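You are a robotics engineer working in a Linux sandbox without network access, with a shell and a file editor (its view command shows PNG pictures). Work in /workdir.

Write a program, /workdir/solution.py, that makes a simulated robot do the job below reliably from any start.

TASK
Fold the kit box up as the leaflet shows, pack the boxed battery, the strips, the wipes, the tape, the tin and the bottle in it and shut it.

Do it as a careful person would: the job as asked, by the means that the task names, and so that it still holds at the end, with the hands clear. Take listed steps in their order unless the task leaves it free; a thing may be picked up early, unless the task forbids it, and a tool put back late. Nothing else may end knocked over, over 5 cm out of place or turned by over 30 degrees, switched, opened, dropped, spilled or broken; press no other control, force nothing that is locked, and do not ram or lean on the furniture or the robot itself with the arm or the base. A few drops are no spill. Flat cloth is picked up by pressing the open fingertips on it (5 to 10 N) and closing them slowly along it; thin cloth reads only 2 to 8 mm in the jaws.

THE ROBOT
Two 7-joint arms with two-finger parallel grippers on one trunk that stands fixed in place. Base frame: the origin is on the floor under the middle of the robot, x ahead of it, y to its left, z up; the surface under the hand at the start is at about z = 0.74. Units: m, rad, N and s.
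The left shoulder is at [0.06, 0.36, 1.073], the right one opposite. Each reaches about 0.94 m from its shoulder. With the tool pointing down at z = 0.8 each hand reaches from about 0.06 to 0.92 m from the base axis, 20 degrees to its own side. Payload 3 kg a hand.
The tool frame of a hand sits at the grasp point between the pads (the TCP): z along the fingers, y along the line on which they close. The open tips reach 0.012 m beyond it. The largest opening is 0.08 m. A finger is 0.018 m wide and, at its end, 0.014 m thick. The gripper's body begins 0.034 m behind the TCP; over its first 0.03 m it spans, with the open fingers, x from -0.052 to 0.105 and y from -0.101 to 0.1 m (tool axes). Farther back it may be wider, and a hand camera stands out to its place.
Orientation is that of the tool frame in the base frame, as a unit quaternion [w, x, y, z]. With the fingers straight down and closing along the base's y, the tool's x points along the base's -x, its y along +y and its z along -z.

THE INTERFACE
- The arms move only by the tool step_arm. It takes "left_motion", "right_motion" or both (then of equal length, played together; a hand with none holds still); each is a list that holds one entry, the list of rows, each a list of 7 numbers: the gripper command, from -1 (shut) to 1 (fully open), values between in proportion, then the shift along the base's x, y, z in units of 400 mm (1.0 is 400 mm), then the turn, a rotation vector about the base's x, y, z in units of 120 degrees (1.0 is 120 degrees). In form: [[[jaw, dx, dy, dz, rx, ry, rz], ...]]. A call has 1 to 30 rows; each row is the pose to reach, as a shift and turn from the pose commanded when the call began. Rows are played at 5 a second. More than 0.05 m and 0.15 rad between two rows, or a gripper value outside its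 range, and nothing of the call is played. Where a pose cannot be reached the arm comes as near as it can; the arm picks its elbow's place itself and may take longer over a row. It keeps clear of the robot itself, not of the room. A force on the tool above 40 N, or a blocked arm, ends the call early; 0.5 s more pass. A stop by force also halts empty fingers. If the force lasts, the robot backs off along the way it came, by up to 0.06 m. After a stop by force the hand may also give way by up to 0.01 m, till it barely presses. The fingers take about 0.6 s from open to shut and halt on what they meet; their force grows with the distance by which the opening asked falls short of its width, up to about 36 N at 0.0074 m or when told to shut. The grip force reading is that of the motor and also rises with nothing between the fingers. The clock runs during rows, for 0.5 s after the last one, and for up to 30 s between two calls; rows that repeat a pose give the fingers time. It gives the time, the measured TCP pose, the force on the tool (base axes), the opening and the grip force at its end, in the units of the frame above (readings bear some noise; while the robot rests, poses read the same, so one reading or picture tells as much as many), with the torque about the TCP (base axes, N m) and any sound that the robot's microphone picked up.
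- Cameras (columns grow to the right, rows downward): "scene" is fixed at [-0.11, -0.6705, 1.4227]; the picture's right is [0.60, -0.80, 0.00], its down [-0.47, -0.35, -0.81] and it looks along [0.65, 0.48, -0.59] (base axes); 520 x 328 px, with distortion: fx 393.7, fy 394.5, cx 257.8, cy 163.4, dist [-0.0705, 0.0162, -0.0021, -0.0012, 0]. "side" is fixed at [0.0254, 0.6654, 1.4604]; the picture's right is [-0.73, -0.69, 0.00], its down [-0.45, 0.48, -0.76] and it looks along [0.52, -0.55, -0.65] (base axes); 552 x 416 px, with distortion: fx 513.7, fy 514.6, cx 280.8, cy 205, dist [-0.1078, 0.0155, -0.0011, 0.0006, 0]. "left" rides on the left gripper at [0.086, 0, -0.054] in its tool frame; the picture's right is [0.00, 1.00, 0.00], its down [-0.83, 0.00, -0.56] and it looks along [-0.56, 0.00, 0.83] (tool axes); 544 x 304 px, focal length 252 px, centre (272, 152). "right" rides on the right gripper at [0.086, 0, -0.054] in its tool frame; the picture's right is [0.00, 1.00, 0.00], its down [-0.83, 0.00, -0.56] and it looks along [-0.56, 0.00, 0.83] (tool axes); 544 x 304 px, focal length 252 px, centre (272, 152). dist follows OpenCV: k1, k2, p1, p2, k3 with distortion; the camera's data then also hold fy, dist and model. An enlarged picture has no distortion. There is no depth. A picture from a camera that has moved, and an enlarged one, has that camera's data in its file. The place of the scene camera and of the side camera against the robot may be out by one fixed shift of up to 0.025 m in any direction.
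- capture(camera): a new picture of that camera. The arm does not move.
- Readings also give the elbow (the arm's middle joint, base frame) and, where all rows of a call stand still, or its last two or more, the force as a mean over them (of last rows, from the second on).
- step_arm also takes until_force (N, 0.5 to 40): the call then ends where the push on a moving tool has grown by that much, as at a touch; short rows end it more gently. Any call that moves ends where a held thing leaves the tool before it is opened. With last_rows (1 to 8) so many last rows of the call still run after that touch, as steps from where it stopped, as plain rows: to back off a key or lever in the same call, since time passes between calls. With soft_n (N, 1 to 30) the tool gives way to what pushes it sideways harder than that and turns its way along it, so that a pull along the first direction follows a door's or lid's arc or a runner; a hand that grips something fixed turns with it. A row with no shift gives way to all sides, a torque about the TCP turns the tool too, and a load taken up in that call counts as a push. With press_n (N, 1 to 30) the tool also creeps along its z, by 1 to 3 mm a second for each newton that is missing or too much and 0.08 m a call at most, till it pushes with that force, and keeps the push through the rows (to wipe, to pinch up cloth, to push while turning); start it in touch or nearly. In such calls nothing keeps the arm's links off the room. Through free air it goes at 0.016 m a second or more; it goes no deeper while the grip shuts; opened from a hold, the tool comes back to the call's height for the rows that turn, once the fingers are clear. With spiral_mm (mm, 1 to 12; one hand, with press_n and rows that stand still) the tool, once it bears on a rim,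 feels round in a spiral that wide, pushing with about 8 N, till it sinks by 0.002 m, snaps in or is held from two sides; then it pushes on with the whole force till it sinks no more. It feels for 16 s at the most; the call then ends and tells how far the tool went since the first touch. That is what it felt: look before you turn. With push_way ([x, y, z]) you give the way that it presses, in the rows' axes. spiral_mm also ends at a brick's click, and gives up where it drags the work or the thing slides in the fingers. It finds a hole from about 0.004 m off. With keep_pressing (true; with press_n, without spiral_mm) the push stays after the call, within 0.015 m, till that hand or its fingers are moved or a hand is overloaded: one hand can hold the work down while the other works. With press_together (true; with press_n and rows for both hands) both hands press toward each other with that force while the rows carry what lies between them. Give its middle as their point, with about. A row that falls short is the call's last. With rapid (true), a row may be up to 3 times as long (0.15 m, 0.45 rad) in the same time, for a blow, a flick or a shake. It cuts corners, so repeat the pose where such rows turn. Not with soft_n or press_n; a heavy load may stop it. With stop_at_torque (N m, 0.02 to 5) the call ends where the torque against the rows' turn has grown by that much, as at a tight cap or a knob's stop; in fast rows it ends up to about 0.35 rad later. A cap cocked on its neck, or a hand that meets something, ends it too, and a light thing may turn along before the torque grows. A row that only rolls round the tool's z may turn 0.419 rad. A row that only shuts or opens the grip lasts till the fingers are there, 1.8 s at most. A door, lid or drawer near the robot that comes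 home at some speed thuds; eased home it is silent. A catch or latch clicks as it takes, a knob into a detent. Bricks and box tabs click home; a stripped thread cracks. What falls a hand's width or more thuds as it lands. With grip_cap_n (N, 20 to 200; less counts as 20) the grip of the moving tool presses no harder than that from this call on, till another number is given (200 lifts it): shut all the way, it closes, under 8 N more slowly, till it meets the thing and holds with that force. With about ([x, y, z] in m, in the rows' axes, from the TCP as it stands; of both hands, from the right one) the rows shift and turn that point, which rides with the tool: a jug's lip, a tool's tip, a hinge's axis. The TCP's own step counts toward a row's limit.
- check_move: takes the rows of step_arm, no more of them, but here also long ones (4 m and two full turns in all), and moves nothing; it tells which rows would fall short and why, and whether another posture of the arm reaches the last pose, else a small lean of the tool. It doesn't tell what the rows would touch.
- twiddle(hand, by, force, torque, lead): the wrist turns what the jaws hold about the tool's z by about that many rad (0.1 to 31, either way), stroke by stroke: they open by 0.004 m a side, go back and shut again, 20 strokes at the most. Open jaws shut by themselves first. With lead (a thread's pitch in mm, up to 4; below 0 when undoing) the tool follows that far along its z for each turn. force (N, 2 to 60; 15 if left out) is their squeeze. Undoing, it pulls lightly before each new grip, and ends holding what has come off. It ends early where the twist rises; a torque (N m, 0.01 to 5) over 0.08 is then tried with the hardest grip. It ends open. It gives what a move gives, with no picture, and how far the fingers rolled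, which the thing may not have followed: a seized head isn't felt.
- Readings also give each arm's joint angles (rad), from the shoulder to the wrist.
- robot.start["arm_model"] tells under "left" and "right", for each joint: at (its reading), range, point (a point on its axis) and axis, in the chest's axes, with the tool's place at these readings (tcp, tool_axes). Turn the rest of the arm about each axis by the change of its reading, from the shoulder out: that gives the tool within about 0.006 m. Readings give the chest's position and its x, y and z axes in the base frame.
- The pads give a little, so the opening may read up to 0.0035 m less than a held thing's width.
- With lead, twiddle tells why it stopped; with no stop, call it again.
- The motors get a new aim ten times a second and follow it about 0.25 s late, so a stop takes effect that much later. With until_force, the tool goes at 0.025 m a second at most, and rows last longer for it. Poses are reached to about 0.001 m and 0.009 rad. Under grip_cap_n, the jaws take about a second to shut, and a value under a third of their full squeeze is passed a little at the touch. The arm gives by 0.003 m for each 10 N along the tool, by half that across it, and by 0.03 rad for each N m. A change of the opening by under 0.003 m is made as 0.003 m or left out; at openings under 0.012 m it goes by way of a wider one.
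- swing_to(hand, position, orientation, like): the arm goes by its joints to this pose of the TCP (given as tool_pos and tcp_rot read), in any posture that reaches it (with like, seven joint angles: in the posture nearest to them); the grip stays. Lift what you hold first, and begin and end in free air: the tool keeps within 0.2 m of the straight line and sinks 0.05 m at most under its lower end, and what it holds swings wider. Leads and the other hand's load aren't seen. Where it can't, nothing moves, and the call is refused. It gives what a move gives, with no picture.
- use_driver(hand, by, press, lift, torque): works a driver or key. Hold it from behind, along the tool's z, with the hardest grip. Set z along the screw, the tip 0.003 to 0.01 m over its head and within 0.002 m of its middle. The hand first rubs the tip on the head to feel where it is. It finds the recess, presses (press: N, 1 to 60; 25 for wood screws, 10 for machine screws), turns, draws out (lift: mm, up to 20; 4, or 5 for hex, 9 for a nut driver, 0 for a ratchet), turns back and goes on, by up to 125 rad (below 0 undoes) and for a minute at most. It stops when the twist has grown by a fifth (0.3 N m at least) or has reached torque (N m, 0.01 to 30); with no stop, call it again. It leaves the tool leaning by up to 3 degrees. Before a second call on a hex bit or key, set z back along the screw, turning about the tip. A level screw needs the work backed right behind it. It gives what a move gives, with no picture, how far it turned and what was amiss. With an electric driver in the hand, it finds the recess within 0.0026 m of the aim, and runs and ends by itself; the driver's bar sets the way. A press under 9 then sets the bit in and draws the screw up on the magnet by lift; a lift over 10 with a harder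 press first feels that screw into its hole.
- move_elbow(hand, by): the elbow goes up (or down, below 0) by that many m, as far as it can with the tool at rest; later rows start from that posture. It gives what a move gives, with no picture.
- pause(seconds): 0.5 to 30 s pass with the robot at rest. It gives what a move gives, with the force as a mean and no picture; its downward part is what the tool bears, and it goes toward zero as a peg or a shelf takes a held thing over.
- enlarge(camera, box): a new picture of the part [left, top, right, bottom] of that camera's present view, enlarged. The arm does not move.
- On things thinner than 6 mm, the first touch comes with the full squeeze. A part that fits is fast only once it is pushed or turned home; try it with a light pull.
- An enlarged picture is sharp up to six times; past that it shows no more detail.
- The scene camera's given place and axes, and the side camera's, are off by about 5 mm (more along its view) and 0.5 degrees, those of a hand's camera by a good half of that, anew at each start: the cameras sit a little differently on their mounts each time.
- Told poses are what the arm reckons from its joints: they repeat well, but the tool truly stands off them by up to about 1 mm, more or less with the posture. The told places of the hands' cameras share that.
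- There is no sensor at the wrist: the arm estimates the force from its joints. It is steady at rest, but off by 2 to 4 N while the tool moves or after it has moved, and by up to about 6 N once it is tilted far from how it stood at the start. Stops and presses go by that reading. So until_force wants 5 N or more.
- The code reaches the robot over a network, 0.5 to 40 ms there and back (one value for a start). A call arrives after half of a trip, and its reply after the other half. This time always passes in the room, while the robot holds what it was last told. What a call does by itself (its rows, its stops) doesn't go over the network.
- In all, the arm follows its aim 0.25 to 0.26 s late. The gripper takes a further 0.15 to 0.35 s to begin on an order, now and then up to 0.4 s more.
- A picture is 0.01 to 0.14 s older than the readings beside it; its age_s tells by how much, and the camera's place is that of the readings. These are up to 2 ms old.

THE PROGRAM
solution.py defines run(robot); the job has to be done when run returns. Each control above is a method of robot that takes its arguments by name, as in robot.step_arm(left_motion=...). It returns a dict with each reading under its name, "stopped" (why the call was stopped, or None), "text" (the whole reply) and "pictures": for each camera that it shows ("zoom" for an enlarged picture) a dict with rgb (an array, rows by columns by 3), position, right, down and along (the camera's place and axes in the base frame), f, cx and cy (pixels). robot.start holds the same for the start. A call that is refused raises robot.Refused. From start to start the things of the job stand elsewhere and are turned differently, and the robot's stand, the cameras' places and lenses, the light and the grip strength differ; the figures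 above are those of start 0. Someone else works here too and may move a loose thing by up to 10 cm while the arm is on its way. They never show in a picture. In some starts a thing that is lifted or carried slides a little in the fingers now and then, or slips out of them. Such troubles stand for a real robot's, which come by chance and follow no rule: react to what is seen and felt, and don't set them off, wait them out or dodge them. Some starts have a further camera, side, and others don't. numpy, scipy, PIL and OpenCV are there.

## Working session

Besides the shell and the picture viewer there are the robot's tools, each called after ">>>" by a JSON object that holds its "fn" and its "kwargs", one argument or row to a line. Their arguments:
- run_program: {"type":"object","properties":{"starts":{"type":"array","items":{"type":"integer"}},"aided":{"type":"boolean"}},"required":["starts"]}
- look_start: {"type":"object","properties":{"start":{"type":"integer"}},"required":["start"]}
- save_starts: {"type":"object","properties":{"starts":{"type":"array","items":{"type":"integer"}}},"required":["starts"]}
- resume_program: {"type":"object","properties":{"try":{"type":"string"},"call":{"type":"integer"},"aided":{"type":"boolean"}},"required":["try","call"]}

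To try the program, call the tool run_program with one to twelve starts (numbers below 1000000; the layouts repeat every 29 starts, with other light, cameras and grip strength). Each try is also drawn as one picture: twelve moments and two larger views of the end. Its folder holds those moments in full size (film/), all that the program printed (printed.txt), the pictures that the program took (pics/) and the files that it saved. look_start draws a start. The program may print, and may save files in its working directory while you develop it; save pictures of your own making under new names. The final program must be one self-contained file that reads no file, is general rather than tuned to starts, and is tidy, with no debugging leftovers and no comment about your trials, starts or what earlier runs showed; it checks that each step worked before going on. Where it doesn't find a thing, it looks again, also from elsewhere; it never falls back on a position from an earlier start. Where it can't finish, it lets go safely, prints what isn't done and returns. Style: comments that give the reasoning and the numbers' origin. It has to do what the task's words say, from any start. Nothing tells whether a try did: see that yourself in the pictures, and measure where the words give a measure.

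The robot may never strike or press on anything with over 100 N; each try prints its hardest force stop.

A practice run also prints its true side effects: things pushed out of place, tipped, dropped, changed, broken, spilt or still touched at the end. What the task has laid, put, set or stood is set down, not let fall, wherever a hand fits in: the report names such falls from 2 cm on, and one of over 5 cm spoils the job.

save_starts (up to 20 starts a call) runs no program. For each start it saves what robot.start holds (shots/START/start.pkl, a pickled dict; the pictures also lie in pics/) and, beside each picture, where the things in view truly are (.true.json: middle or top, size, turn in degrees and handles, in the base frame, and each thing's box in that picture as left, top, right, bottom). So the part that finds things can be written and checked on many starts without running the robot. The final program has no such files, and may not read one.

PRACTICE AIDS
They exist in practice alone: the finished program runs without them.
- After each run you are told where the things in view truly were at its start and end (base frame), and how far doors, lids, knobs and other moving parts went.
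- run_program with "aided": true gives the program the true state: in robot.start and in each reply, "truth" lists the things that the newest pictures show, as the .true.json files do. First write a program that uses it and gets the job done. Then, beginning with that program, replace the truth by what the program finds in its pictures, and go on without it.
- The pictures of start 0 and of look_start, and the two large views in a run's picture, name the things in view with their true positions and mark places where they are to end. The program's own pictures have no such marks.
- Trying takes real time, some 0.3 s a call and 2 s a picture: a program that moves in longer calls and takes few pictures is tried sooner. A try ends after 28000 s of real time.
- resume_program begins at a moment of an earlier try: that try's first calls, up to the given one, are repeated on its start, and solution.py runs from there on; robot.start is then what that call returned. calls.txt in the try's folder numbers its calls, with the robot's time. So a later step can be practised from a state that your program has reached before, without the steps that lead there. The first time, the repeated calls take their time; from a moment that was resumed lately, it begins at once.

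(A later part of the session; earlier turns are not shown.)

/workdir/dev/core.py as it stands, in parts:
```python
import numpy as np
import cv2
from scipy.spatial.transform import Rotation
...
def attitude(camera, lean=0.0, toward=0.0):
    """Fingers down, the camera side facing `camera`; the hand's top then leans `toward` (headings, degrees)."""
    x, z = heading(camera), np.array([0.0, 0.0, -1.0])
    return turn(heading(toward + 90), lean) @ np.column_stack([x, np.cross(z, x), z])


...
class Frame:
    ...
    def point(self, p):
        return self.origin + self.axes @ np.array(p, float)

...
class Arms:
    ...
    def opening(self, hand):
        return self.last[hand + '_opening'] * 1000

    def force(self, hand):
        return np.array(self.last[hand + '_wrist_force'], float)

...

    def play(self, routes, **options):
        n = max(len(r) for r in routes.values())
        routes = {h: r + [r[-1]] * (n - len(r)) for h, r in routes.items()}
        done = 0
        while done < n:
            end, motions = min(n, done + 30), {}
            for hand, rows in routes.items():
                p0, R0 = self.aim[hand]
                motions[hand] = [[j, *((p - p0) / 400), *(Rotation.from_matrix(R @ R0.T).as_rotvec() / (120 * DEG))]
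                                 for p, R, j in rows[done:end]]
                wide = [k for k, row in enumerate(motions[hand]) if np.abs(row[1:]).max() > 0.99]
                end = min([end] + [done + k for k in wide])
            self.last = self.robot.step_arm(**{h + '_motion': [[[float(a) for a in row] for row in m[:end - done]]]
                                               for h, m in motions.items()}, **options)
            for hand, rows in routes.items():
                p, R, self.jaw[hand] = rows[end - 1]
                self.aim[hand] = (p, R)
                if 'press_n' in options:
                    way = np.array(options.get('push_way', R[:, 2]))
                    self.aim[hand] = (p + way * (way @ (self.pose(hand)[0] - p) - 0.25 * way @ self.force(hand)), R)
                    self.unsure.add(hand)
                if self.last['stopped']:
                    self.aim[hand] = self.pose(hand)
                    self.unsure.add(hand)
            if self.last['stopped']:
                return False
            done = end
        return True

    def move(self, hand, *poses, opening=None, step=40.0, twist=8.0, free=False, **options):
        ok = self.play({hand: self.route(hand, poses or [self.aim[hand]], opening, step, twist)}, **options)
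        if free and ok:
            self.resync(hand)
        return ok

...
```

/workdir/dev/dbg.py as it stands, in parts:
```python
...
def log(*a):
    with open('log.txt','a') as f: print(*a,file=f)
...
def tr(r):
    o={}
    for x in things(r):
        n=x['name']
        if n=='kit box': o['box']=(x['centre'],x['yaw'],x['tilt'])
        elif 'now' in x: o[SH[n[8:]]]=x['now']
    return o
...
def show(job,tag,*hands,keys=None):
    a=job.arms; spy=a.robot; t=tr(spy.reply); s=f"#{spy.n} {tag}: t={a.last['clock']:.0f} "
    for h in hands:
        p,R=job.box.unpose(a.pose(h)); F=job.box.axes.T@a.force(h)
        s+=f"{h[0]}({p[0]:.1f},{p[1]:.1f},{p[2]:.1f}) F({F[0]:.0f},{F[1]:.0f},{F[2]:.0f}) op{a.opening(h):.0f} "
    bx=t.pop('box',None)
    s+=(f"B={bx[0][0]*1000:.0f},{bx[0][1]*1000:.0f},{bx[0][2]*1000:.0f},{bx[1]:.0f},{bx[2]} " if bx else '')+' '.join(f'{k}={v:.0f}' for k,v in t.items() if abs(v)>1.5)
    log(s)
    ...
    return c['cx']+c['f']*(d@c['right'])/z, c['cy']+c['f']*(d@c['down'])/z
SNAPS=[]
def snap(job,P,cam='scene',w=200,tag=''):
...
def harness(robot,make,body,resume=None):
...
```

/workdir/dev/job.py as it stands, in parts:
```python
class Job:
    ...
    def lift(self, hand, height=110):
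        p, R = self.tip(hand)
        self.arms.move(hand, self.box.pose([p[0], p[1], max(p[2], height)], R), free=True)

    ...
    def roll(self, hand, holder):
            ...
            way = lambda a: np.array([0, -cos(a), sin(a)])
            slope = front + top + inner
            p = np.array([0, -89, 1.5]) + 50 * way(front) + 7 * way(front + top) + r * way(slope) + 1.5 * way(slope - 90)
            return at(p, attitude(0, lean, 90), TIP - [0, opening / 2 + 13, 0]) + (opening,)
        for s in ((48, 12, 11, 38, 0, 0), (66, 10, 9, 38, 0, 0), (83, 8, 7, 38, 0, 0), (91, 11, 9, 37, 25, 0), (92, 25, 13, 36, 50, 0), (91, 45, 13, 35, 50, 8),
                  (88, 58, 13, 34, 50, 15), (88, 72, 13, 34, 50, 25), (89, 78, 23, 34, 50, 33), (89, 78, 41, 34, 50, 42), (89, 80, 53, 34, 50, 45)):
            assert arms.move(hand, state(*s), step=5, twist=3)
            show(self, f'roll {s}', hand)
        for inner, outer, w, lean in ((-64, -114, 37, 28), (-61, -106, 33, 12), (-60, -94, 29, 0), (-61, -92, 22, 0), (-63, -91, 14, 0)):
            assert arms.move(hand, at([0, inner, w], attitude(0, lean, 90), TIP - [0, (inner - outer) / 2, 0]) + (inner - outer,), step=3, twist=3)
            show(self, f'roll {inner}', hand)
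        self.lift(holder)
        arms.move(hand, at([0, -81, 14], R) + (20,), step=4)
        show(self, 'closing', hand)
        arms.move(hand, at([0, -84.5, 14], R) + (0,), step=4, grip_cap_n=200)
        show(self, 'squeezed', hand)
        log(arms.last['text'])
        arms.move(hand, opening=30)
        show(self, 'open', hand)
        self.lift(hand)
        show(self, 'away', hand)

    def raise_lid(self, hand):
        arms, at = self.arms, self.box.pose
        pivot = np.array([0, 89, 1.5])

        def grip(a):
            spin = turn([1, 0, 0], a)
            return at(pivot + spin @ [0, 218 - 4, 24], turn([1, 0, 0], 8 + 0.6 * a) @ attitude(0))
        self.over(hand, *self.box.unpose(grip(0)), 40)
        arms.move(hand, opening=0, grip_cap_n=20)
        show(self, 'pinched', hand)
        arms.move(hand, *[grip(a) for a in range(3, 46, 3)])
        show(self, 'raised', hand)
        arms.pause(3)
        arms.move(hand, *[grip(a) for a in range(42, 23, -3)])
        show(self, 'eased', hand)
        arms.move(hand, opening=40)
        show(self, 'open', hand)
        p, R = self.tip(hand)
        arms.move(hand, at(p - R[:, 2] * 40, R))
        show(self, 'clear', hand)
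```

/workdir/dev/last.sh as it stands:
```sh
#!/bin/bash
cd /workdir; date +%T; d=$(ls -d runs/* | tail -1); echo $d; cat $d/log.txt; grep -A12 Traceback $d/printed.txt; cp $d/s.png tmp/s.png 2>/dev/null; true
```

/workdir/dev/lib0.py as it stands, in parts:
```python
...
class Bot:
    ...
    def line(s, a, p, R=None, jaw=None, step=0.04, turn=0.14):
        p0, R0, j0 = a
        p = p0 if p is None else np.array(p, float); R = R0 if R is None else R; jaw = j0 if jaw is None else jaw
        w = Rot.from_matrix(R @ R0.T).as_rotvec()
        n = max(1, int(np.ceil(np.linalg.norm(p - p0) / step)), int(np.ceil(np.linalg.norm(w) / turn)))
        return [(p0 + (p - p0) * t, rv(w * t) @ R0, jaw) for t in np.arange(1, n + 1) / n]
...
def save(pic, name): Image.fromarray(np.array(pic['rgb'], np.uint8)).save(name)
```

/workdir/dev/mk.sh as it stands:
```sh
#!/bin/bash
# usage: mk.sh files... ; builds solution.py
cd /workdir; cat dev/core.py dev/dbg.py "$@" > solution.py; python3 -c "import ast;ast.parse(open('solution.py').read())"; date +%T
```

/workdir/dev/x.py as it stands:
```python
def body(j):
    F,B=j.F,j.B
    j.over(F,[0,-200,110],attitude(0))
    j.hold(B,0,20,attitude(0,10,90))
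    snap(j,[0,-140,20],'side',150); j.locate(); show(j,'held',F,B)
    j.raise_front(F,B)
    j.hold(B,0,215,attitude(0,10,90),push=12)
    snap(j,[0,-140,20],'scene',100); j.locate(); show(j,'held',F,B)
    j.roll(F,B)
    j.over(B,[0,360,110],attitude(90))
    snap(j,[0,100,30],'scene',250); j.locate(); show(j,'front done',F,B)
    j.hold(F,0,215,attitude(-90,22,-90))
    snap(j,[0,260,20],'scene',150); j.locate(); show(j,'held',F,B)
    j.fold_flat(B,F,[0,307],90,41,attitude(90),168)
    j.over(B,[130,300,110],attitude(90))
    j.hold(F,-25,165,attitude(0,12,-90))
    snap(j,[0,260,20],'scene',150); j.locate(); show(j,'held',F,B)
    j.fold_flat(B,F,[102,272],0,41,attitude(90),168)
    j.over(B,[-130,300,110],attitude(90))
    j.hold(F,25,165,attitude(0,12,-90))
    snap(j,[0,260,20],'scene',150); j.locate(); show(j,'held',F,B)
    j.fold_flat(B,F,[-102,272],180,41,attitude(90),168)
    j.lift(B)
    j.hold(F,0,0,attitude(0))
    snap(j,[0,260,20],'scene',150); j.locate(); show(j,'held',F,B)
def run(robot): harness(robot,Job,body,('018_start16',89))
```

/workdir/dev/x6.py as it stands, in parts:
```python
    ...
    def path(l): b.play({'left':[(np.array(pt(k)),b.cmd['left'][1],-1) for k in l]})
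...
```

```bash
cd /workdir && ls tmp | head -80; cat shots/16/pics/*scene.true.json | python3 -c "
import json,sys
d=json.load(sys.stdin)
t=d['things'] if isinstance(d,dict) else d
for x in t: print(x)
" | cut -c1-330
```

```text
l.png
lfull.png
m1.png
o.png
s.png
t.png
{'name': 'kit box', 'centre': [0.593, 0.012, 0.741], 'size': [0.213, 0.178, 0.003], 'yaw': 180.0, 'tilt': 0, 'foot_top_z': [0.74, 0.743], 'box': [204, 152, 286, 204]}
{'name': 'boxed battery', 'centre': [0.48, 0.324, 0.748], 'size': [0.102, 0.048, 0.017], 'yaw': 20.0, 'tilt': 0, 'foot_top_z': [0.74, 0.757], 'box': [223, 258, 267, 281]}
{'name': 'kit box inside', 'top': [0.593, 0.011, 0.743], 'size': [0.186, 0.141], 'yaw': 180.0}
{'name': 'strips', 'centre': [0.586, -0.398, 0.748], 'size': [0.07, 0.04, 0.016], 'yaw': 163.0, 'tilt': 0, 'foot_top_z': [0.74, 0.756], 'box': [273, 103, 293, 116]}
{'name': 'wipes', 'centre': [0.604, 0.345, 0.749], 'size': [0.058, 0.046, 0.018], 'yaw': -67.0, 'tilt': 0, 'foot_top_z': [0.74, 0.758], 'box': [184, 249, 205, 274]}
{'name': 'tape', 'centre': [0.477, -0.376, 0.75], 'size': [0.044, 0.044, 0.02], 'yaw': -120.0, 'tilt': 0, 'foot_top_z': [0.74, 0.76], 'box': [303, 112, 314, 123]}
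{'name': 'tin', 'centre': [0.77, 0.323, 0.749], 'size': [0.04, 0.04, 0.018], 'yaw': 167.0, 'tilt': 0, 'foot_top_z': [0.74, 0.758], 'box': [134, 227, 150, 243]}
{'name': 'bottle', 'centre': [0.746, -0.332, 0.749], 'size': [0.07, 0.03, 0.018], 'yaw': 89.0, 'tilt': 0, 'foot_top_z': [0.74, 0.758], 'box': [237, 104, 247, 116]}
{'name': 'kit box lid flap', 'centre': [0.591, -0.315, 0.741], 'handles': [[0.591, -0.329, 0.741]], 'moves': 'turns', 'axis': [-1.0, 0.01, 0.0], 'pivot': [0.591, -0.295, 0.741], 'now': 0.0, 'shut_open': [90.0, 0.0], 'box': [252, 115, 299, 129]}
{'name': 'kit box lid', 'centre': [0.592, -0.211, 0.741], 'moves': 'turns', 'axis': [-1.0, 0.01, 0.0], 'pivot': [0.592, -0.127, 0.741], 'now': 0.0, 'shut_open': [90.0, 0.0], 'box': [234, 119, 300, 156]}
{'name': 'kit box left lid wing', 'centre': [0.713, -0.215, 0.741], 'handles': [[0.728, -0.226, 0.741]], 'moves': 'turns', 'axis': [-0.01, -1.0, 0.0], 'pivot': [0.694, -0.211, 0.741], 'now': 0.0, 'shut_open': [90.0, 0.0], 'box': [229, 120, 250, 142]}
{'name': 'kit box right lid wing', 'centre': [0.47, -0.213, 0.741], 'handles': [[0.456, -0.225, 0.741]], 'moves': 'turns', 'axis': [0.01, 1.0, 0.0], 'pivot': [0.49, -0.21, 0.741], 'now': 0.0, 'shut_open': [90.0, 0.0], 'box': [290, 130, 310, 156]}
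{'name': 'kit box back wall', 'centre': [0.592, -0.102, 0.741], 'moves': 'turns', 'axis': [-1.0, 0.01, 0.0], 'pivot': [0.593, -0.077, 0.741], 'now': -0.0, 'shut_open': [90.0, 0.0], 'box': [227, 143, 290, 165]}
{'name': 'kit box inner wall', 'centre': [0.594, 0.183, 0.741], 'handles': [[0.594, 0.2, 0.741]], 'moves': 'turns', 'axis': [1.0, -0.01, 0.0], 'pivot': [0.594, 0.158, 0.741], 'now': -0.0, 'shut_open': [90.0, 0.0], 'box': [189, 200, 263, 232]}
{'name': 'kit box left back ear', 'centre': [0.724, -0.102, 0.741], 'handles': [[0.714, -0.123, 0.741]], 'moves': 'turns', 'axis': [-1.0, 0.01, 0.0], 'pivot': [0.725, -0.074, 0.741], 'now': 0.0, 'shut_open': [90.0, 0.0], 'box': [214, 141, 233, 152]}
{'name': 'kit box right back ear', 'centre': [0.461, -0.101, 0.741], 'handles': [[0.465, -0.122, 0.741]], 'moves': 'turns', 'axis': [-1.0, 0.01, 0.0], 'pivot': [0.46, -0.073, 0.741], 'now': 0.0, 'shut_open': [90.0, 0.0], 'box': [287, 156, 303, 169]}
```

```bash
cd /workdir && python3 - <<'E'
import re
s=open('dev/core.py').read()
s=s.replace("import numpy as np\n","import re\n\nimport numpy as np\n",1)
s=s.replace("""    def play(self, routes, **options):
""","""    def play(self, routes, carrying=False, **options):
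""")
s=s.replace("""            if self.last['stopped']:
                return False
            done = end
""","""            why = self.last['stopped']
            if why and 'left the tool' in why and not carrying and slips < 6:
                row = re.search(r'row (\\d+)', why)
                end, slips = done + (int(row.group(1)) - 1 if row else 0), slips + 1
            elif why:
                return False
            done = end
""")
s=s.replace("        done = 0\n","        done = slips = 0\n")
open('dev/core.py','w').write(s)
s=open('dev/job.py').read()
a=s.index("        self.lift(holder)\n        arms.move(hand, at([0, -81, 14]")
b=s.index("    def raise_lid")
s=s[:a]+"""        self.lift(holder)
        arms.move(hand, at([0, -81, 17], R) + (20,), step=4)
        show(self, 'closing', hand)
        arms.move(hand, at([0, -85.3, 17], R) + (10,), step=2, grip_cap_n=200)
        arms.move(hand)
        show(self, 'squeezed', hand)
        for w in (14, 11, 9.5, 8, 6.5, 5):
            ok = arms.move(hand, at([0, -85.3, w], R), step=1.5)
            show(self, f'down {w}', hand)
            if arms.force(hand)[2] > 25 or not ok:
                break
        log(list(arms.last.keys()), arms.last['left_finger_force'])
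        arms.move(hand, at([0, -85.3, 16], R), opening=16)
        show(self, 'open', hand)
        log(arms.last['left_finger_force'])
        arms.move(hand, opening=60)
        show(self, 'open', hand)
        self.lift(hand)
        show(self, 'away', hand)
        assert tr(self.robot.reply)['inner'] > 80

"""+s[b:]
s=s.replace("(-63, -91, 14, 0))","(-63, -91, 17, 0))")
open('dev/job.py','w').write(s)
E
dev/mk.sh dev/job.py dev/x.py
```

```text
20:22:21
```

>>> {"fn": "resume_program", "kwargs": {
  "try": "runs/018_start16",
  "call": 89,
  "aided": true
}}

```text
start 16: the program crashed; ended at 264 s after 56 calls; force stops 0; side effects: none; picture: runs/029_start16/film.png
truly, at the start (base frame, m): kit box middle [0.593, 0.012, 0.741], turned 180.0 degrees; boxed battery middle [0.48, 0.324, 0.748], turned 20.0 degrees; kit box inside top [0.593, 0.011, 0.743], turned 180.0 degrees; strips middle [0.586, -0.398, 0.748], turned 163.0 degrees; wipes middle [0.604, 0.345, 0.749], turned -67.0 degrees; tape middle [0.477, -0.376, 0.75], turned -120.0 degrees; tin middle [0.77, 0.323, 0.749], turned 167.0 degrees; bottle middle [0.746, -0.332, 0.749], turned 89.0 degrees; kit box lid flap middle [0.591, -0.315, 0.741], turned to 0.0 degrees (shut 90.0, open 0.0); kit box lid middle [0.592, -0.211, 0.741], turned to 0.0 degrees (shut 90.0, open 0.0); kit box left lid wing middle [0.713, -0.215, 0.741], turned to 0.0 degrees (shut 90.0, open 0.0); kit box right lid wing middle [0.47, -0.213, 0.741], turned to 0.0 degrees (shut 90.0, open 0.0); kit box back wall middle [0.592, -0.102, 0.741], turned to -0.0 degrees (shut 90.0, open 0.0); kit box inner wall middle [0.594, 0.183, 0.741], turned to -0.0 degrees (shut 90.0, open 0.0); kit box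 left back ear middle [0.724, -0.102, 0.741], turned to 0.0 degrees (shut 90.0, open 0.0); kit box right back ear middle [0.461, -0.101, 0.741], turned to 0.0 degrees (shut 90.0, open 0.0)
truly, at the end (base frame, m): kit box middle [0.582, 0.024, 0.741], turned -180.0 degrees; boxed battery middle [0.48, 0.324, 0.748], turned 20.0 degrees; kit box inside top [0.582, 0.022, 0.743], turned -180.0 degrees; wipes middle [0.604, 0.345, 0.749], turned -67.0 degrees; tape middle [0.477, -0.376, 0.75], turned -120.0 degrees; tin middle [0.77, 0.323, 0.749], turned 167.0 degrees; bottle middle [0.746, -0.332, 0.749], turned 89.0 degrees; kit box inner wall middle [0.582, 0.122, 0.798], turned to 64.7 degrees (shut 90.0, open 0.0); kit box wall top middle [0.582, 0.144, 0.784], turned to 38.2 degrees (shut 90.0, open 0.0); kit box front wall middle [0.582, 0.128, 0.761], turned to 51.4 degrees (shut 90.0, open 0.0); kit box lid middle [0.582, -0.2, 0.742], turned to -0.0 degrees (shut 90.0, open 0.0); kit box left front ear middle [0.664, 0.111, 0.771], turned to 86.5 degrees (shut 90.0, open 0.0); kit box right front ear middle [0.5, 0.111, 0.771], turned to 86.3 degrees (shut 90.0, open 0.0); kit box lid flap middle [0.582, -0.304, 0.742], turned to 0.1 degrees (shut 90.0, open 0.0); kit box back wall middle [0.582, -0.091, 0.742], turned to 0.0 degrees (shut 90.0, open 0.0); kit box left side middle [0.693, 0.024, 0.766], turned to 79.6 degrees (shut 90.0, open 0.0)
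truly, parts that move: kit box lid flap turns from 90 (shut) to 0 (open) degrees: 0 at the start, 0 to 0.1 on the way, 0.1 at the end; kit box lid turns from 90 (shut) to 0 (open) degrees: 0 at the start, 0 to 0.6 on the way, -0 at the end; kit box left lid wing turns from 90 (shut) to 0 (open) degrees: 0 at the start, 0 to 0.1 on the way, 0.1 at the end; kit box right lid wing turns from 90 (shut) to 0 (open) degrees: 0 at the start, 0 to 0.1 on the way, 0.1 at the end; kit box back wall turns from 90 (shut) to 0 (open) degrees: -0 at the start, -0.1 to 1.1 on the way, 0 at the end; kit box inner wall turns from 90 (shut) to 0 (open) degrees: -0 at the start, -0 to 112.3 on the way, 64.7 at the end; kit box left back ear turns from 90 (shut) to 0 (open) degrees: 0 at the start, 0 to 87.1 on the way, 87.1 at the end; kit box right back ear turns from 90 (shut) to 0 (open) degrees: 0 at the start, 0 to 87 on the way, 87 at the end
Traceback (most recent call last):
  File "solution.py", line 450, in run
    def run(robot): harness(robot,Job,body,('018_start16',89))
                    ~~~~~~~^^^^^^^^^^^^^^^^^^^^^^^^^^^^^^^^^^^
  File "solution.py", line 221, in harness
    try: body(job)
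         ~~~~^^^^^
  File "solution.py", line 433, in body
    j.roll(F,B)
    ~~~~~~^^^^^
  File "solution.py", line 403, in roll
    assert tr(self.robot.reply)['inner'] > 80
           ^^^^^^^^^^^^^^^^^^^^^^^^^^^^^^^^^^
AssertionError
```

```bash
cd /workdir && dev/last.sh | tail -n +26 | cut -c1-230
```

```text
#126 roll (89, 80, 53, 34, 50, 45): t=244 l(-0.9,-81.6,60.5) F(-0,1,6) op49 B=583,17,741,180,0 top=59 inner=70 front=91 LFe=94 RFe=94
#127 roll -64: t=246 l(-0.7,-84.2,51.2) F(1,1,6) op50 B=583,17,741,180,0 top=62 inner=68 front=88 LFe=91 RFe=91
#128 roll -61: t=248 l(-0.3,-81.2,40.1) F(-0,3,6) op45 B=583,17,742,180,0 top=62 inner=70 front=87 RFe=89 LFe=89
#129 roll -60: t=249 l(-0.9,-75.2,31.4) F(1,-0,6) op34 B=583,17,741,180,0 inner=73 top=63 front=88 LFe=90 RFe=90
#130 roll -61: t=250 l(-1.1,-75.0,25.5) F(0,-2,7) op31 B=583,17,741,180,0 inner=79 front=90 top=65 LFe=92 RFe=92
#131 roll -63: t=251 l(-1.3,-76.6,20.3) F(-1,-4,7) op28 B=583,17,741,180,0 inner=87 front=90 top=65 LFe=92 RFe=92
   #133 STOP stopped in row 1 (left hand): the held thing left the tool; the commanded pose is now the measured one
#134 closing: t=255 l(-0.4,-80.5,18.0) F(-1,2,3) op19 B=583,16,741,-180,0 inner=98 front=89 top=66 LFe=90 RFe=90 Ls=88 Rs=88
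#136 squeezed: t=256 l(0.3,-85.9,17.2) F(-0,-0,-1) op10 B=582,17,742,180,0 inner=110 front=90 top=69 LFe=90 RFe=90 Ls=88 Rs=88
#137 down 14: t=257 l(0.1,-86.0,16.0) F(1,-2,4) op10 B=582,17,741,180,0 inner=111 front=90 top=68 LFe=90 RFe=90 Ls=88 Rs=88
#138 down 11: t=258 l(-0.5,-86.1,13.2) F(0,-3,5) op10 B=582,18,741,180,0 front=90 inner=112 top=67 LFe=90 RFe=90 Ls=88 Rs=88
#139 down 9.5: t=259 l(-0.6,-86.3,11.7) F(1,-4,6) op10 B=582,18,741,180,0 front=90 inner=112 top=67 LFe=90 RFe=90 Ls=88 Rs=88
#140 down 8: t=260 l(-0.8,-86.4,10.0) F(1,-3,6) op10 B=582,18,741,180,0 front=90 inner=112 top=67 LFe=90 RFe=90 Ls=88 Rs=88
#141 down 6.5: t=260 l(-0.8,-86.3,9.5) F(3,-4,9) op10 B=582,18,741,180,0 front=90 inner=112 top=66 LFe=90 RFe=90 Ls=88 Rs=88
#142 down 5: t=261 l(-0.9,-86.2,9.5) F(4,-5,11) op10 B=582,18,741,180,0 front=90 inner=112 top=66 LFe=90 RFe=90 Ls=88 Rs=88
['stopped', 'text', 'clock', 'left_tool_pos', 'left_tcp_rot', 'left_wrist_force', 'left_ft_torque', 'left_opening', 'left_finger_force', 'left_joint angles', 'left_elbow', 'right_tool_pos', 'right_tcp_rot', 'right_wrist_force', 'r
#143 open: t=262 l(-0.2,-85.7,15.2) F(-0,-0,-1) op14 B=581,19,744,-180,1 front=90 inner=111 top=62 LFe=90 RFe=90 Ls=88 Rs=88
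2.7
#144 open: t=263 l(-0.0,-85.3,15.4) F(-1,-1,-0) op60 B=581,24,741,-180,0 front=62 inner=70 top=39 LFe=87 RFe=87 Ls=82 Rs=82
#145 away: t=264 l(0.6,-85.4,109.7) F(0,-1,-1) op60 B=582,24,741,-180,0 inner=65 top=38 front=51 LFe=86 RFe=86 Ls=80
Traceback (most recent call last):
  File "solution.py", line 450, in run
    def run(robot): harness(robot,Job,body,('018_start16',89))
                    ~~~~~~~^^^^^^^^^^^^^^^^^^^^^^^^^^^^^^^^^^^
  File "solution.py", line 221, in harness
    try: body(job)
         ~~~~^^^^^
  File "solution.py", line 433, in body
    j.roll(F,B)
```

```bash
cd /workdir && sed -i "s/f'{k}={v:.0f}' for k,v in t.items() if abs(v)>1.5/f'{k}={v:.{PREC[0]}f}' for k,v in t.items() if abs(v)>1.5/; s/^SNAPS=\[\]/SNAPS=[]; PREC=[0]/" dev/dbg.py && cat > dev/x.py <<'E'
def body(j):
    F,B=j.F,j.B; arms,at,R=j.arms,j.box.pose,attitude(0); PREC[0]=1
    j.lift(B)
    arms.move(F, at([0, -81, 17], R) + (20,), step=4)
    show(j,'closing',F)
    arms.move(F, at([0, -85.3, 17], R) + (0,), step=2, grip_cap_n=20)
    arms.move(F); arms.move(F)
    show(j,'squeezed',F); log(arms.last['left_finger_force'],arms.opening(F))
    snap(j,[58,-82,15],'scene',45)
    for w in (14, 11, 8, 5,3,1):
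        ok = arms.move(F, at([0, -85.3, w], R), step=1.5)
        show(j, f'down {w}', F)
        if arms.force(F)[2] > 28 or not ok: break
    log(arms.last['left_finger_force'],arms.opening(F))
    snap(j,[58,-82,15],'scene',45)
    snap(j,[58,-82,45],'side',45)
    arms.move(F, opening=14)
    show(j,'open',F)
    arms.move(F, at([0, -85.3, 16], R))
    show(j,'up',F)
    arms.move(F, opening=60)
    show(j,'open',F)
    j.lift(F)
    show(j,'away',F)
    snap(j,[58,-82,15],'scene',45)
def run(robot): harness(robot,Job,body,('029_start16',131))
E
dev/mk.sh dev/job.py dev/x.py
```

```text
20:25:57
```

>>> {"fn": "resume_program", "kwargs": {
  "try": "runs/029_start16",
  "call": 131,
  "aided": true
}}

```text
start 16: the program ran to its end; ended at 267 s after 20 calls; force stops 0; side effects: none; picture: runs/030_start16/film.png
truly, at the start (base frame, m): kit box middle [0.593, 0.012, 0.741], turned 180.0 degrees; boxed battery middle [0.48, 0.324, 0.748], turned 20.0 degrees; kit box inside top [0.593, 0.011, 0.743], turned 180.0 degrees; strips middle [0.586, -0.398, 0.748], turned 163.0 degrees; wipes middle [0.604, 0.345, 0.749], turned -67.0 degrees; tape middle [0.477, -0.376, 0.75], turned -120.0 degrees; tin middle [0.77, 0.323, 0.749], turned 167.0 degrees; bottle middle [0.746, -0.332, 0.749], turned 89.0 degrees; kit box lid flap middle [0.591, -0.315, 0.741], turned to 0.0 degrees (shut 90.0, open 0.0); kit box lid middle [0.592, -0.211, 0.741], turned to 0.0 degrees (shut 90.0, open 0.0); kit box left lid wing middle [0.713, -0.215, 0.741], turned to 0.0 degrees (shut 90.0, open 0.0); kit box right lid wing middle [0.47, -0.213, 0.741], turned to 0.0 degrees (shut 90.0, open 0.0); kit box back wall middle [0.592, -0.102, 0.741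], turned to -0.0 degrees (shut 90.0, open 0.0); kit box inner wall middle [0.594, 0.183, 0.741], turned to -0.0 degrees (shut 90.0, open 0.0); kit box left back ear middle [0.724, -0.102, 0.741], turned to 0.0 degrees (shut 90.0, open 0.0); kit box right back ear middle [0.461, -0.101, 0.741], turned to 0.0 degrees (shut 90.0, open 0.0)
truly, at the end (base frame, m): kit box middle [0.581, 0.022, 0.742], turned -180.0 degrees; boxed battery middle [0.48, 0.324, 0.748], turned 20.0 degrees; kit box inside top [0.581, 0.02, 0.743], turned -180.0 degrees; wipes middle [0.604, 0.345, 0.749], turned -67.0 degrees; tape middle [0.477, -0.376, 0.75], turned -120.0 degrees; tin middle [0.77, 0.323, 0.749], turned 167.0 degrees; bottle middle [0.746, -0.332, 0.749], turned 89.0 degrees; kit box inner wall middle [0.581, 0.12, 0.798], turned to 65.5 degrees (shut 90.0, open 0.0); kit box wall top middle [0.581, 0.142, 0.784], turned to 38.8 degrees (shut 90.0, open 0.0); kit box front wall middle [0.581, 0.127, 0.761], turned to 51.5 degrees (shut 90.0, open 0.0); kit box lid middle [0.582, -0.201, 0.741], turned to 0.0 degrees (shut 90.0, open 0.0); kit box left front ear middle [0.664, 0.11, 0.771], turned to 86.5 degrees (shut 90.0, open 0.0); kit box right front ear middle [0.499, 0.109, 0.771], turned to 86.4 degrees (shut 90.0, open 0.0); kit box lid flap middle [0.582, -0.306, 0.742], turned to 0.1 degrees (shut 90.0, open 0.0); kit box back wall middle [0.582, -0.092, 0.742], turned to -0.0 degrees (shut 90.0, open 0.0); kit box left side middle [0.692, 0.022, 0.766], turned to 79.6 degrees (shut 90.0, open 0.0)
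truly, parts that move: kit box lid flap turns from 90 (shut) to 0 (open) degrees: 0 at the start, 0 to 0.1 on the way, 0.1 at the end; kit box lid turns from 90 (shut) to 0 (open) degrees: 0 at the start, 0 to 0.7 on the way, 0 at the end; kit box left lid wing turns from 90 (shut) to 0 (open) degrees: 0 at the start, 0 to 0.1 on the way, 0.1 at the end; kit box right lid wing turns from 90 (shut) to 0 (open) degrees: 0 at the start, 0 to 0.1 on the way, 0.1 at the end; kit box back wall turns from 90 (shut) to 0 (open) degrees: -0 at the start, -0.3 to 1.1 on the way, -0 at the end; kit box inner wall turns from 90 (shut) to 0 (open) degrees: -0 at the start, -0 to 111.6 on the way, 65.5 at the end; kit box left back ear turns from 90 (shut) to 0 (open) degrees: 0 at the start, 0 to 87.1 on the way, 87.1 at the end; kit box right back ear turns from 90 (shut) to 0 (open) degrees: 0 at the start, 0 to 87 on the way, 87 at the end
```

```bash
cd /workdir && dev/last.sh | cut -c1-230
```

```text
20:28:32
runs/030_start16
   #133 STOP stopped in row 1 (left hand): the held thing left the tool; the commanded pose is now the measured one
#134 closing: t=255 l(-0.3,-80.5,17.8) F(-1,3,3) op19 B=583,16,741,-180,0 inner=98.5 front=88.8 top=66.1 LFe=89.5 RFe=89.5 Ls=87.6 Rs=87.6
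#137 squeezed: t=257 l(0.2,-85.4,16.9) F(-1,0,-0) op9 B=582,16,742,-180,0 inner=111.4 front=90.0 top=68.6 LFe=89.6 RFe=89.6 Ls=88.3 Rs=88.3
21.1 9.0
#139 down 14: t=258 l(0.2,-85.3,16.8) F(2,-1,5) op9 B=582,16,742,-180,0 inner=111.4 front=90.0 top=68.6 LFe=89.6 RFe=89.6 Ls=88.3 Rs=88.3
#140 down 11: t=259 l(0.2,-85.3,16.8) F(6,-2,14) op9 B=582,16,741,-180,0 inner=111.4 front=90.0 top=68.6 LFe=89.6 RFe=89.6 Ls=88.3 Rs=88.3
#141 down 8: t=260 l(0.1,-85.3,16.8) F(8,-4,20) op9 B=582,16,741,-180,0 inner=111.4 front=90.1 top=68.6 LFe=89.7 RFe=89.7 Ls=88.3 Rs=88.3
#142 down 5: t=261 l(-0.8,-85.0,14.3) F(7,-3,23) op9 B=582,16,742,-180,0 front=90.1 inner=111.6 top=68.4 LFe=89.7 RFe=89.7 Ls=88.3 Rs=88.3
#143 down 3: t=262 l(-1.0,-85.0,14.1) F(9,-2,25) op9 B=582,16,742,-180,0 front=90.1 inner=111.6 top=68.4 LFe=89.7 RFe=89.7 Ls=88.3 Rs=88.3
#144 down 1: t=263 l(-1.5,-84.7,11.2) F(5,-3,23) op9 B=582,16,742,-180,0 front=90.0 inner=111.4 top=68.6 LFe=89.6 RFe=89.6 Ls=88.3 Rs=88.3
21.0 9.0
#147 open: t=264 l(-2.0,-85.1,11.0) F(1,-1,2) op12 B=583,18,741,-180,0 front=89.9 inner=111.6 top=63.8 LFe=89.8 RFe=89.8 Ls=88.0 Rs=88.0
#148 up: t=265 l(-0.1,-85.3,15.8) F(-0,0,-0) op12 B=581,18,744,-180,1 front=89.9 inner=111.6 top=63.7 LFe=89.8 RFe=89.8 Ls=88.0 Rs=88.0
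#149 open: t=266 l(-0.1,-85.0,15.9) F(0,-0,-2) op60 B=581,23,741,-180,0 front=60.8 inner=69.6 top=39.2 LFe=87.2 RFe=87.0 Ls=82.0 Rs=82.1
#150 away: t=267 l(-0.1,-85.7,109.2) F(-1,-1,-2) op59 B=581,22,742,-180,0 inner=65.5 top=38.8 front=51.5 LFe=86.5 RFe=86.4 Ls=79.6
```

View /workdir/tmp/s.png

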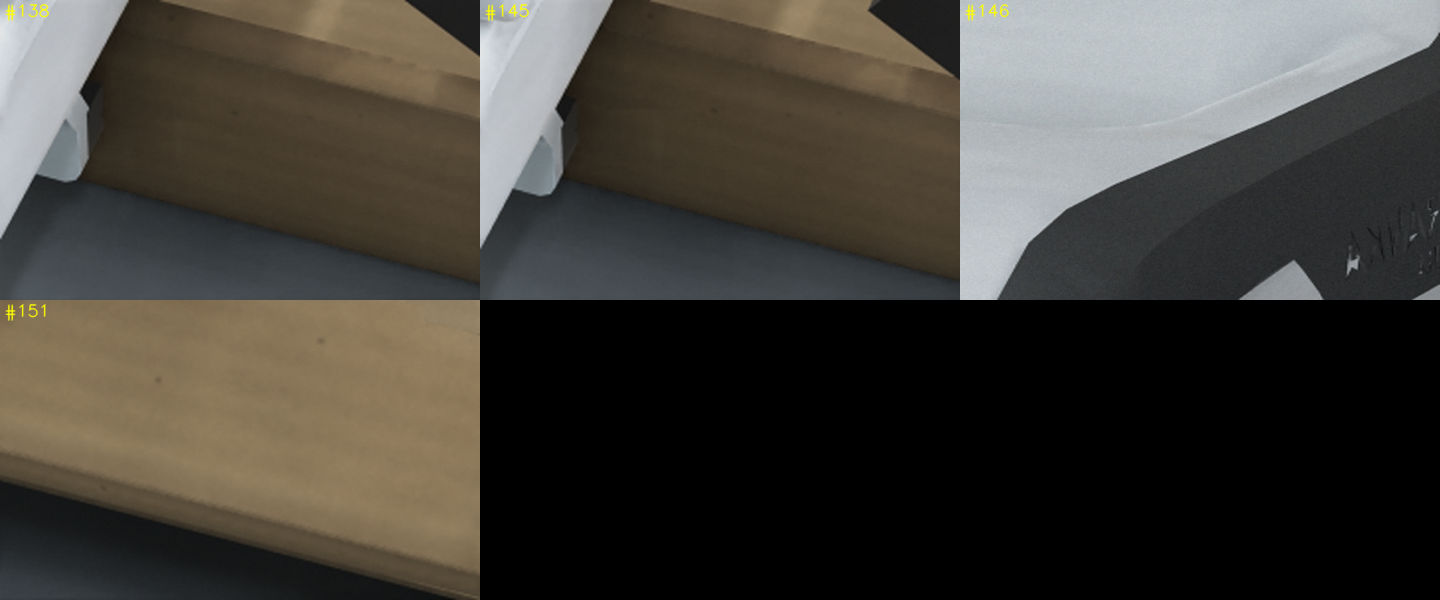

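```bash
cd /workdir && cat > dev/x.py <<'E'
def body(j):
    F,B=j.F,j.B; arms,at,R=j.arms,j.box.pose,attitude(0); PREC[0]=1
    j.lift(B)
    arms.move(F, at([0, -81, 17], R) + (20,), step=4)
    show(j,'closing',F)
    arms.move(F, at([0, -85.3, 17], R) + (9.5,), step=2, grip_cap_n=200)
    arms.move(F)
    show(j,'squeezed',F); log(arms.last['left_finger_force'],arms.opening(F))
    for w in (11, 8, 5,3,1,-1,-3,-5):
        ok = arms.move(F, at([0, -85.3, w], R), step=1.5)
        show(j, f'down {w}', F)
        if arms.force(F)[2] > 31 or not ok: break
    log(arms.last['left_finger_force'],arms.opening(F))
    snap(j,[58,-82,25],'scene',55)
    arms.move(F, opening=16)
    show(j,'open',F)
    arms.move(F, opening=24)
    show(j,'open',F)
    arms.move(F, at([0, -85.3, 16], R))
    show(j,'up',F)
    arms.move(F, opening=60)
    show(j,'open',F)
    j.lift(F)
    show(j,'away',F)
    snap(j,[58,-82,25],'scene',55)
def run(robot): harness(robot,Job,body,('029_start16',131))
E
dev/mk.sh dev/job.py dev/x.py
```

```text
20:28:58
```

>>> {"fn": "resume_program", "kwargs": {
  "try": "runs/029_start16",
  "call": 131,
  "aided": true
}}

```text
start 16: the program ran to its end; ended at 271 s after 20 calls; force stops 0; side effects: none; picture: runs/031_start16/film.png
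truly, at the start (base frame, m): kit box middle [0.593, 0.012, 0.741], turned 180.0 degrees; boxed battery middle [0.48, 0.324, 0.748], turned 20.0 degrees; kit box inside top [0.593, 0.011, 0.743], turned 180.0 degrees; strips middle [0.586, -0.398, 0.748], turned 163.0 degrees; wipes middle [0.604, 0.345, 0.749], turned -67.0 degrees; tape middle [0.477, -0.376, 0.75], turned -120.0 degrees; tin middle [0.77, 0.323, 0.749], turned 167.0 degrees; bottle middle [0.746, -0.332, 0.749], turned 89.0 degrees; kit box lid flap middle [0.591, -0.315, 0.741], turned to 0.0 degrees (shut 90.0, open 0.0); kit box lid middle [0.592, -0.211, 0.741], turned to 0.0 degrees (shut 90.0, open 0.0); kit box left lid wing middle [0.713, -0.215, 0.741], turned to 0.0 degrees (shut 90.0, open 0.0); kit box right lid wing middle [0.47, -0.213, 0.741], turned to 0.0 degrees (shut 90.0, open 0.0); kit box back wall middle [0.592, -0.102, 0.741], turned to -0.0 degrees (shut 90.0, open 0.0); kit box inner wall middle [0.594, 0.183, 0.741], turned to -0.0 degrees (shut 90.0, open 0.0); kit box left back ear middle [0.724, -0.102, 0.741], turned to 0.0 degrees (shut 90.0, open 0.0); kit box right back ear middle [0.461, -0.101, 0.741], turned to 0.0 degrees (shut 90.0, open 0.0)
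truly, at the end (base frame, m): kit box middle [0.582, 0.023, 0.742], turned -180.0 degrees; boxed battery middle [0.48, 0.324, 0.748], turned 20.0 degrees; kit box inside top [0.582, 0.021, 0.743], turned -180.0 degrees; wipes middle [0.604, 0.345, 0.749], turned -67.0 degrees; tape middle [0.477, -0.376, 0.75], turned -120.0 degrees; tin middle [0.77, 0.323, 0.749], turned 167.0 degrees; bottle middle [0.746, -0.332, 0.749], turned 89.0 degrees; kit box inner wall middle [0.581, 0.121, 0.798], turned to 64.4 degrees (shut 90.0, open 0.0); kit box wall top middle [0.581, 0.143, 0.784], turned to 39.2 degrees (shut 90.0, open 0.0); kit box front wall middle [0.581, 0.128, 0.761], turned to 51.5 degrees (shut 90.0, open 0.0); kit box lid middle [0.582, -0.2, 0.741], turned to 0.0 degrees (shut 90.0, open 0.0); kit box left front ear middle [0.664, 0.111, 0.771], turned to 86.5 degrees (shut 90.0, open 0.0); kit box right front ear middle [0.5, 0.11, 0.771], turned to 86.4 degrees (shut 90.0, open 0.0); kit box lid flap middle [0.582, -0.305, 0.742], turned to 0.1 degrees (shut 90.0, open 0.0); kit box back wall middle [0.582, -0.091, 0.742], turned to -0.0 degrees (shut 90.0, open 0.0); kit box left side middle [0.693, 0.023, 0.766], turned to 79.6 degrees (shut 90.0, open 0.0)
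truly, parts that move: kit box lid flap turns from 90 (shut) to 0 (open) degrees: 0 at the start, 0 to 0.1 on the way, 0.1 at the end; kit box lid turns from 90 (shut) to 0 (open) degrees: 0 at the start, 0 to 0.4 on the way, 0 at the end; kit box left lid wing turns from 90 (shut) to 0 (open) degrees: 0 at the start, 0 to 0.1 on the way, 0.1 at the end; kit box right lid wing turns from 90 (shut) to 0 (open) degrees: 0 at the start, 0 to 0.1 on the way, 0.1 at the end; kit box back wall turns from 90 (shut) to 0 (open) degrees: -0 at the start, -0 to 0.8 on the way, -0 at the end; kit box inner wall turns from 90 (shut) to 0 (open) degrees: -0 at the start, -0 to 112.6 on the way, 64.4 at the end; kit box left back ear turns from 90 (shut) to 0 (open) degrees: 0 at the start, 0 to 0 on the way, 0 at the end; kit box right back ear turns from 90 (shut) to 0 (open) degrees: 0 at the start, 0 to 0 on the way, 0 at the end
```

```bash
cd /workdir && dev/last.sh | cut -c1-230
```

```text
20:30:18
runs/031_start16
   #133 STOP stopped in row 1 (left hand): the held thing left the tool; the commanded pose is now the measured one
#134 closing: t=255 l(-0.5,-80.5,17.9) F(-2,2,2) op19 B=583,16,741,-180,0 inner=98.5 front=88.8 top=66.0 Ls=87.6 Rs=87.6
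#136 squeezed: t=256 l(0.1,-85.6,17.1) F(0,0,-0) op10 B=582,17,741,-180,0 inner=110.2 front=90.0 top=68.5 Ls=88.2 Rs=88.3
4.1 9.9
#137 down 11: t=258 l(-0.7,-85.9,13.1) F(1,-2,6) op10 B=582,18,741,180,0 front=90.0 inner=111.5 top=67.3 Ls=88.2 Rs=88.2
#138 down 8: t=259 l(-0.8,-86.1,10.4) F(0,-3,7) op10 B=582,18,741,-180,0 front=90.0 inner=112.4 top=66.3 Ls=88.2 Rs=88.2
#139 down 5: t=260 l(-1.1,-86.2,9.4) F(4,-5,12) op10 B=582,18,741,-180,0 front=90.1 inner=112.6 top=66.1 Ls=88.2 Rs=88.2
#140 down 3: t=260 l(-1.3,-86.2,9.2) F(4,-4,15) op10 B=582,18,741,-180,0 front=90.0 inner=112.1 top=66.6 Ls=88.2 Rs=88.2
#141 down 1: t=261 l(-1.4,-86.1,9.1) F(7,-4,20) op10 B=582,18,741,-180,0 front=90.0 inner=110.6 top=68.0 Ls=88.2 Rs=88.2
#142 down -1: t=262 l(-1.5,-86.0,8.9) F(8,-6,24) op10 B=582,18,741,-180,0 front=90.0 inner=109.3 top=69.2 Ls=88.3 Rs=88.3
#143 down -3: t=263 l(-1.6,-85.9,8.9) F(10,-6,29) op10 B=582,18,741,-180,0 front=90.0 inner=109.3 top=69.3 Ls=88.3 Rs=88.3
#144 down -5: t=264 l(-1.5,-85.8,8.9) F(12,-7,33) op10 B=582,18,741,-180,0 front=90.0 inner=109.2 top=69.3 Ls=88.3 Rs=88.3
5.7 10.4
#146 open: t=266 l(-2.5,-85.8,9.6) F(-1,1,1) op16 B=583,20,741,-180,0 front=89.4 inner=106.2 top=65.0 Ls=88.1 Rs=88.1
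#147 open: t=267 l(-2.5,-85.9,9.7) F(-0,-0,3) op24 B=583,20,741,-180,0 front=89.0 inner=102.3 top=63.7 Ls=87.8 Rs=87.8
#148 up: t=268 l(-0.0,-85.0,16.0) F(-1,0,-2) op24 B=581,24,744,-180,1 inner=101.4 front=88.7 top=59.2 Ls=87.5 Rs=87.5
#149 open: t=270 l(-0.0,-85.1,16.0) F(-0,1,-2) op60 B=581,24,742,-180,0 front=61.2 inner=68.9 top=39.7 Ls=82.0 Rs=82.1
#150 away: t=271 l(-0.0,-85.7,109.5) F(-1,1,-0) op60 B=582,23,742,-180,0 inner=64.4 top=39.2 front=51.5 Ls=79.6 Rs=80.5
```

```bash
cd /workdir && ls runs/031_start16/pics runs/030_start16/pics runs/026_start16/pics; python3 -c "
from PIL import Image
import numpy as np,glob
f=sorted(glob.glob('runs/031_start16/pics/*zoom*.png'))
im=Image.open(f[0]); print(im.size)
a=np.array(im.convert('RGB')).astype(float); a=255*(a/255)**0.6
Image.fromarray(a.astype('uint8')).resize((im.size[0]*2,im.size[1]*2),Image.LANCZOS).save('tmp/t.png')
"
```

```text
runs/026_start16/pics:
115_zoom.json
115_zoom.png
122_zoom.json
122_zoom.png
141_zoom.json
141_zoom.png
158_zoom.json
158_zoom.png
170_zoom.json
170_zoom.png

runs/030_start16/pics:
170_zoom.json
170_zoom.png
178_zoom.json
178_zoom.png
179_zoom.json
179_zoom.png
184_zoom.json
184_zoom.png

runs/031_start16/pics:
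179_zoom.json
179_zoom.png
185_zoom.json
185_zoom.png
(520, 327)
```

View /workdir/tmp/t.png

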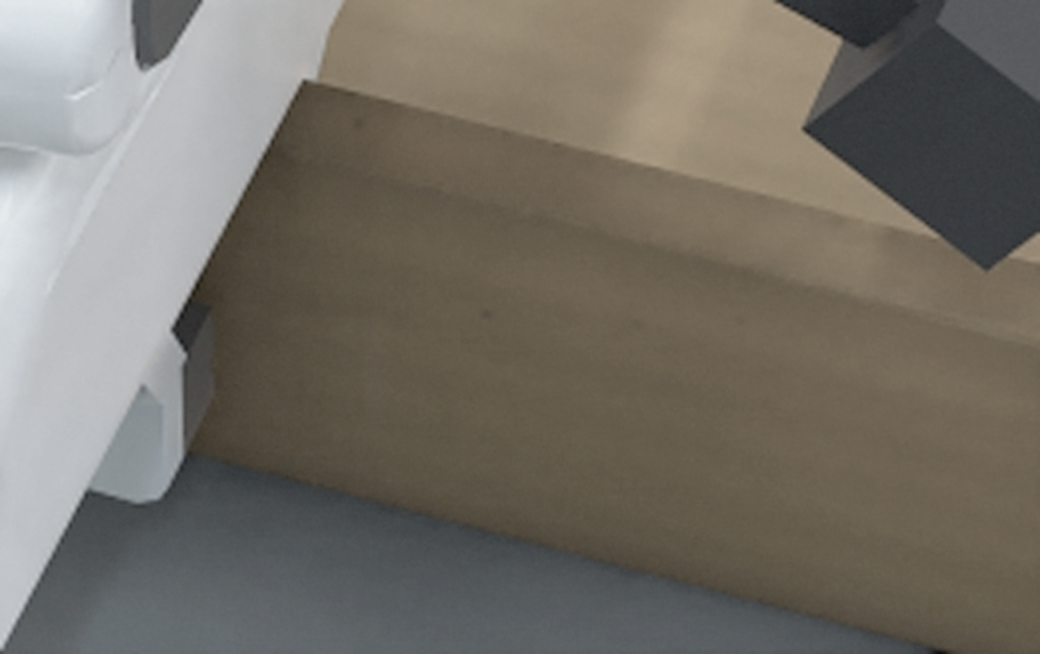

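```bash
cd /workdir && cat > /tmp/o.py <<'E'
import json,numpy as np,cv2,sys
sys.path.insert(0,'dev')
exec(open('dev/core.py').read())
c=json.load(open('runs/031_start16/pics/179_zoom.json')); print({k:c[k] for k in c if k!='truth'})
im=cv2.imread('runs/031_start16/pics/179_zoom.png'); im=(255*(im/255.)**0.6).astype('uint8'); S=2
im=cv2.resize(im,None,fx=S,fy=S,interpolation=cv2.INTER_CUBIC)
f=Frame(582,18,180)
def pr(p):
    d=f.point(p)/1000-np.array(c['position']); z=d@c['along']
    return (int(S*(c['cx']+c['f']*(d@c['right'])/z)),int(S*(c['cy']+c['f']*(d@c['down'])/z)))
for (v,w,col) in ((-90.5,51.5,(0,0,255)),(-82.5,55.5,(0,255,255)),(-81,54,(0,255,0)),(-80,6,(255,0,0)),(-80,3,(255,0,255))):
    cv2.line(im,pr([20,v,w]),pr([90,v,w]),col,1)
for u in (42,75): cv2.line(im,pr([u,-80,0]),pr([u,-80,12]),(255,255,0),1)
for p in ([9,-67,8.9],[-9,-67,8.9],[9,-80,8.9]): cv2.circle(im,pr(p),3,(0,0,255),-1)
cv2.imwrite('tmp/t.png',im)
E
python3 /tmp/o.py
```

```text
{'position': [0.3139, 0.6616, 1.4234], 'right': [-0.9452, -0.3266, 0.0], 'down': [-0.2183, 0.6318, -0.7437], 'along': [0.2429, -0.703, -0.6685], 'f': 4215.8, 'cx': 339.0, 'cy': -247.5, 'age_s': 0.105}
```

View /workdir/tmp/t.png

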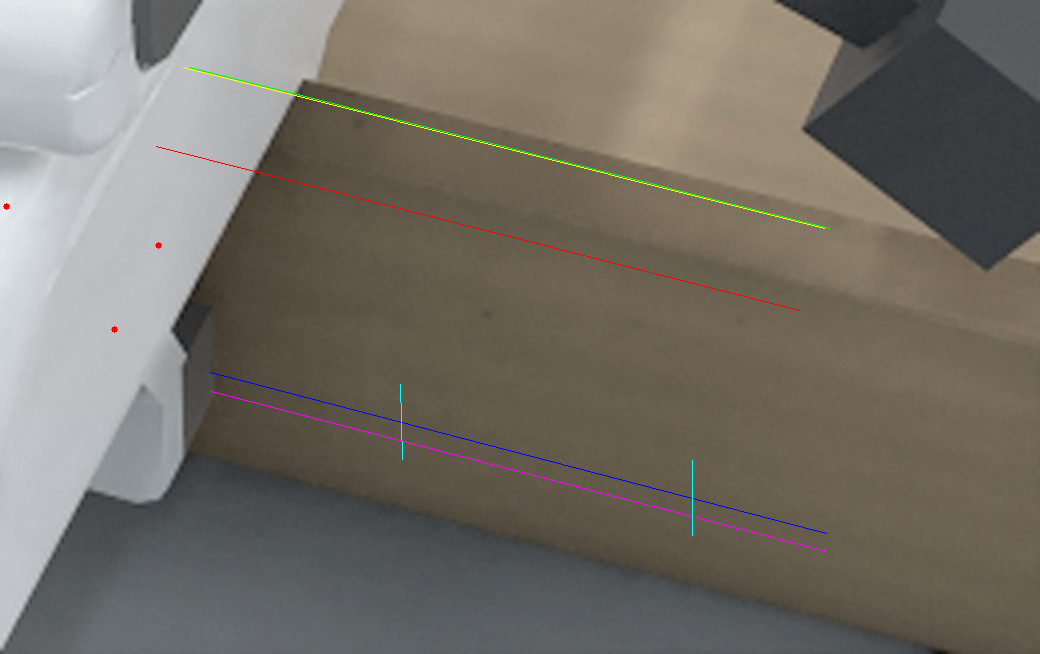

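```bash
cd /workdir && cat > dev/x.py <<'E'
def body(j):
    F,B=j.F,j.B; arms,at,R=j.arms,j.box.pose,attitude(0); PREC[0]=1
    j.lift(B)
    arms.move(B, at([58,90,50],attitude(90,20,90)),opening=80)
    snap(j,[58,-82,20],B,45,'before')
    arms.move(F, at([0, -81, 17], R) + (20,), step=4)
    show(j,'closing',F)
    snap(j,[58,-82,20],B,45,'20')
    arms.move(F, at([0, -85.3, 17], R) + (0,), step=2, grip_cap_n=200)
    arms.move(F)
    show(j,'squeezed',F); log(arms.last['left_finger_force'],arms.opening(F))
    snap(j,[58,-82,20],B,45,'0')
    arms.move(F, at([0, -85.3, 17], R) + (14,), step=2)
    snap(j,[58,-82,20],B,45,'14')
    show(j,'open',F)
def run(robot): harness(robot,Job,body,('029_start16',131))
E
dev/mk.sh dev/job.py dev/x.py
```

```text
20:31:40
```

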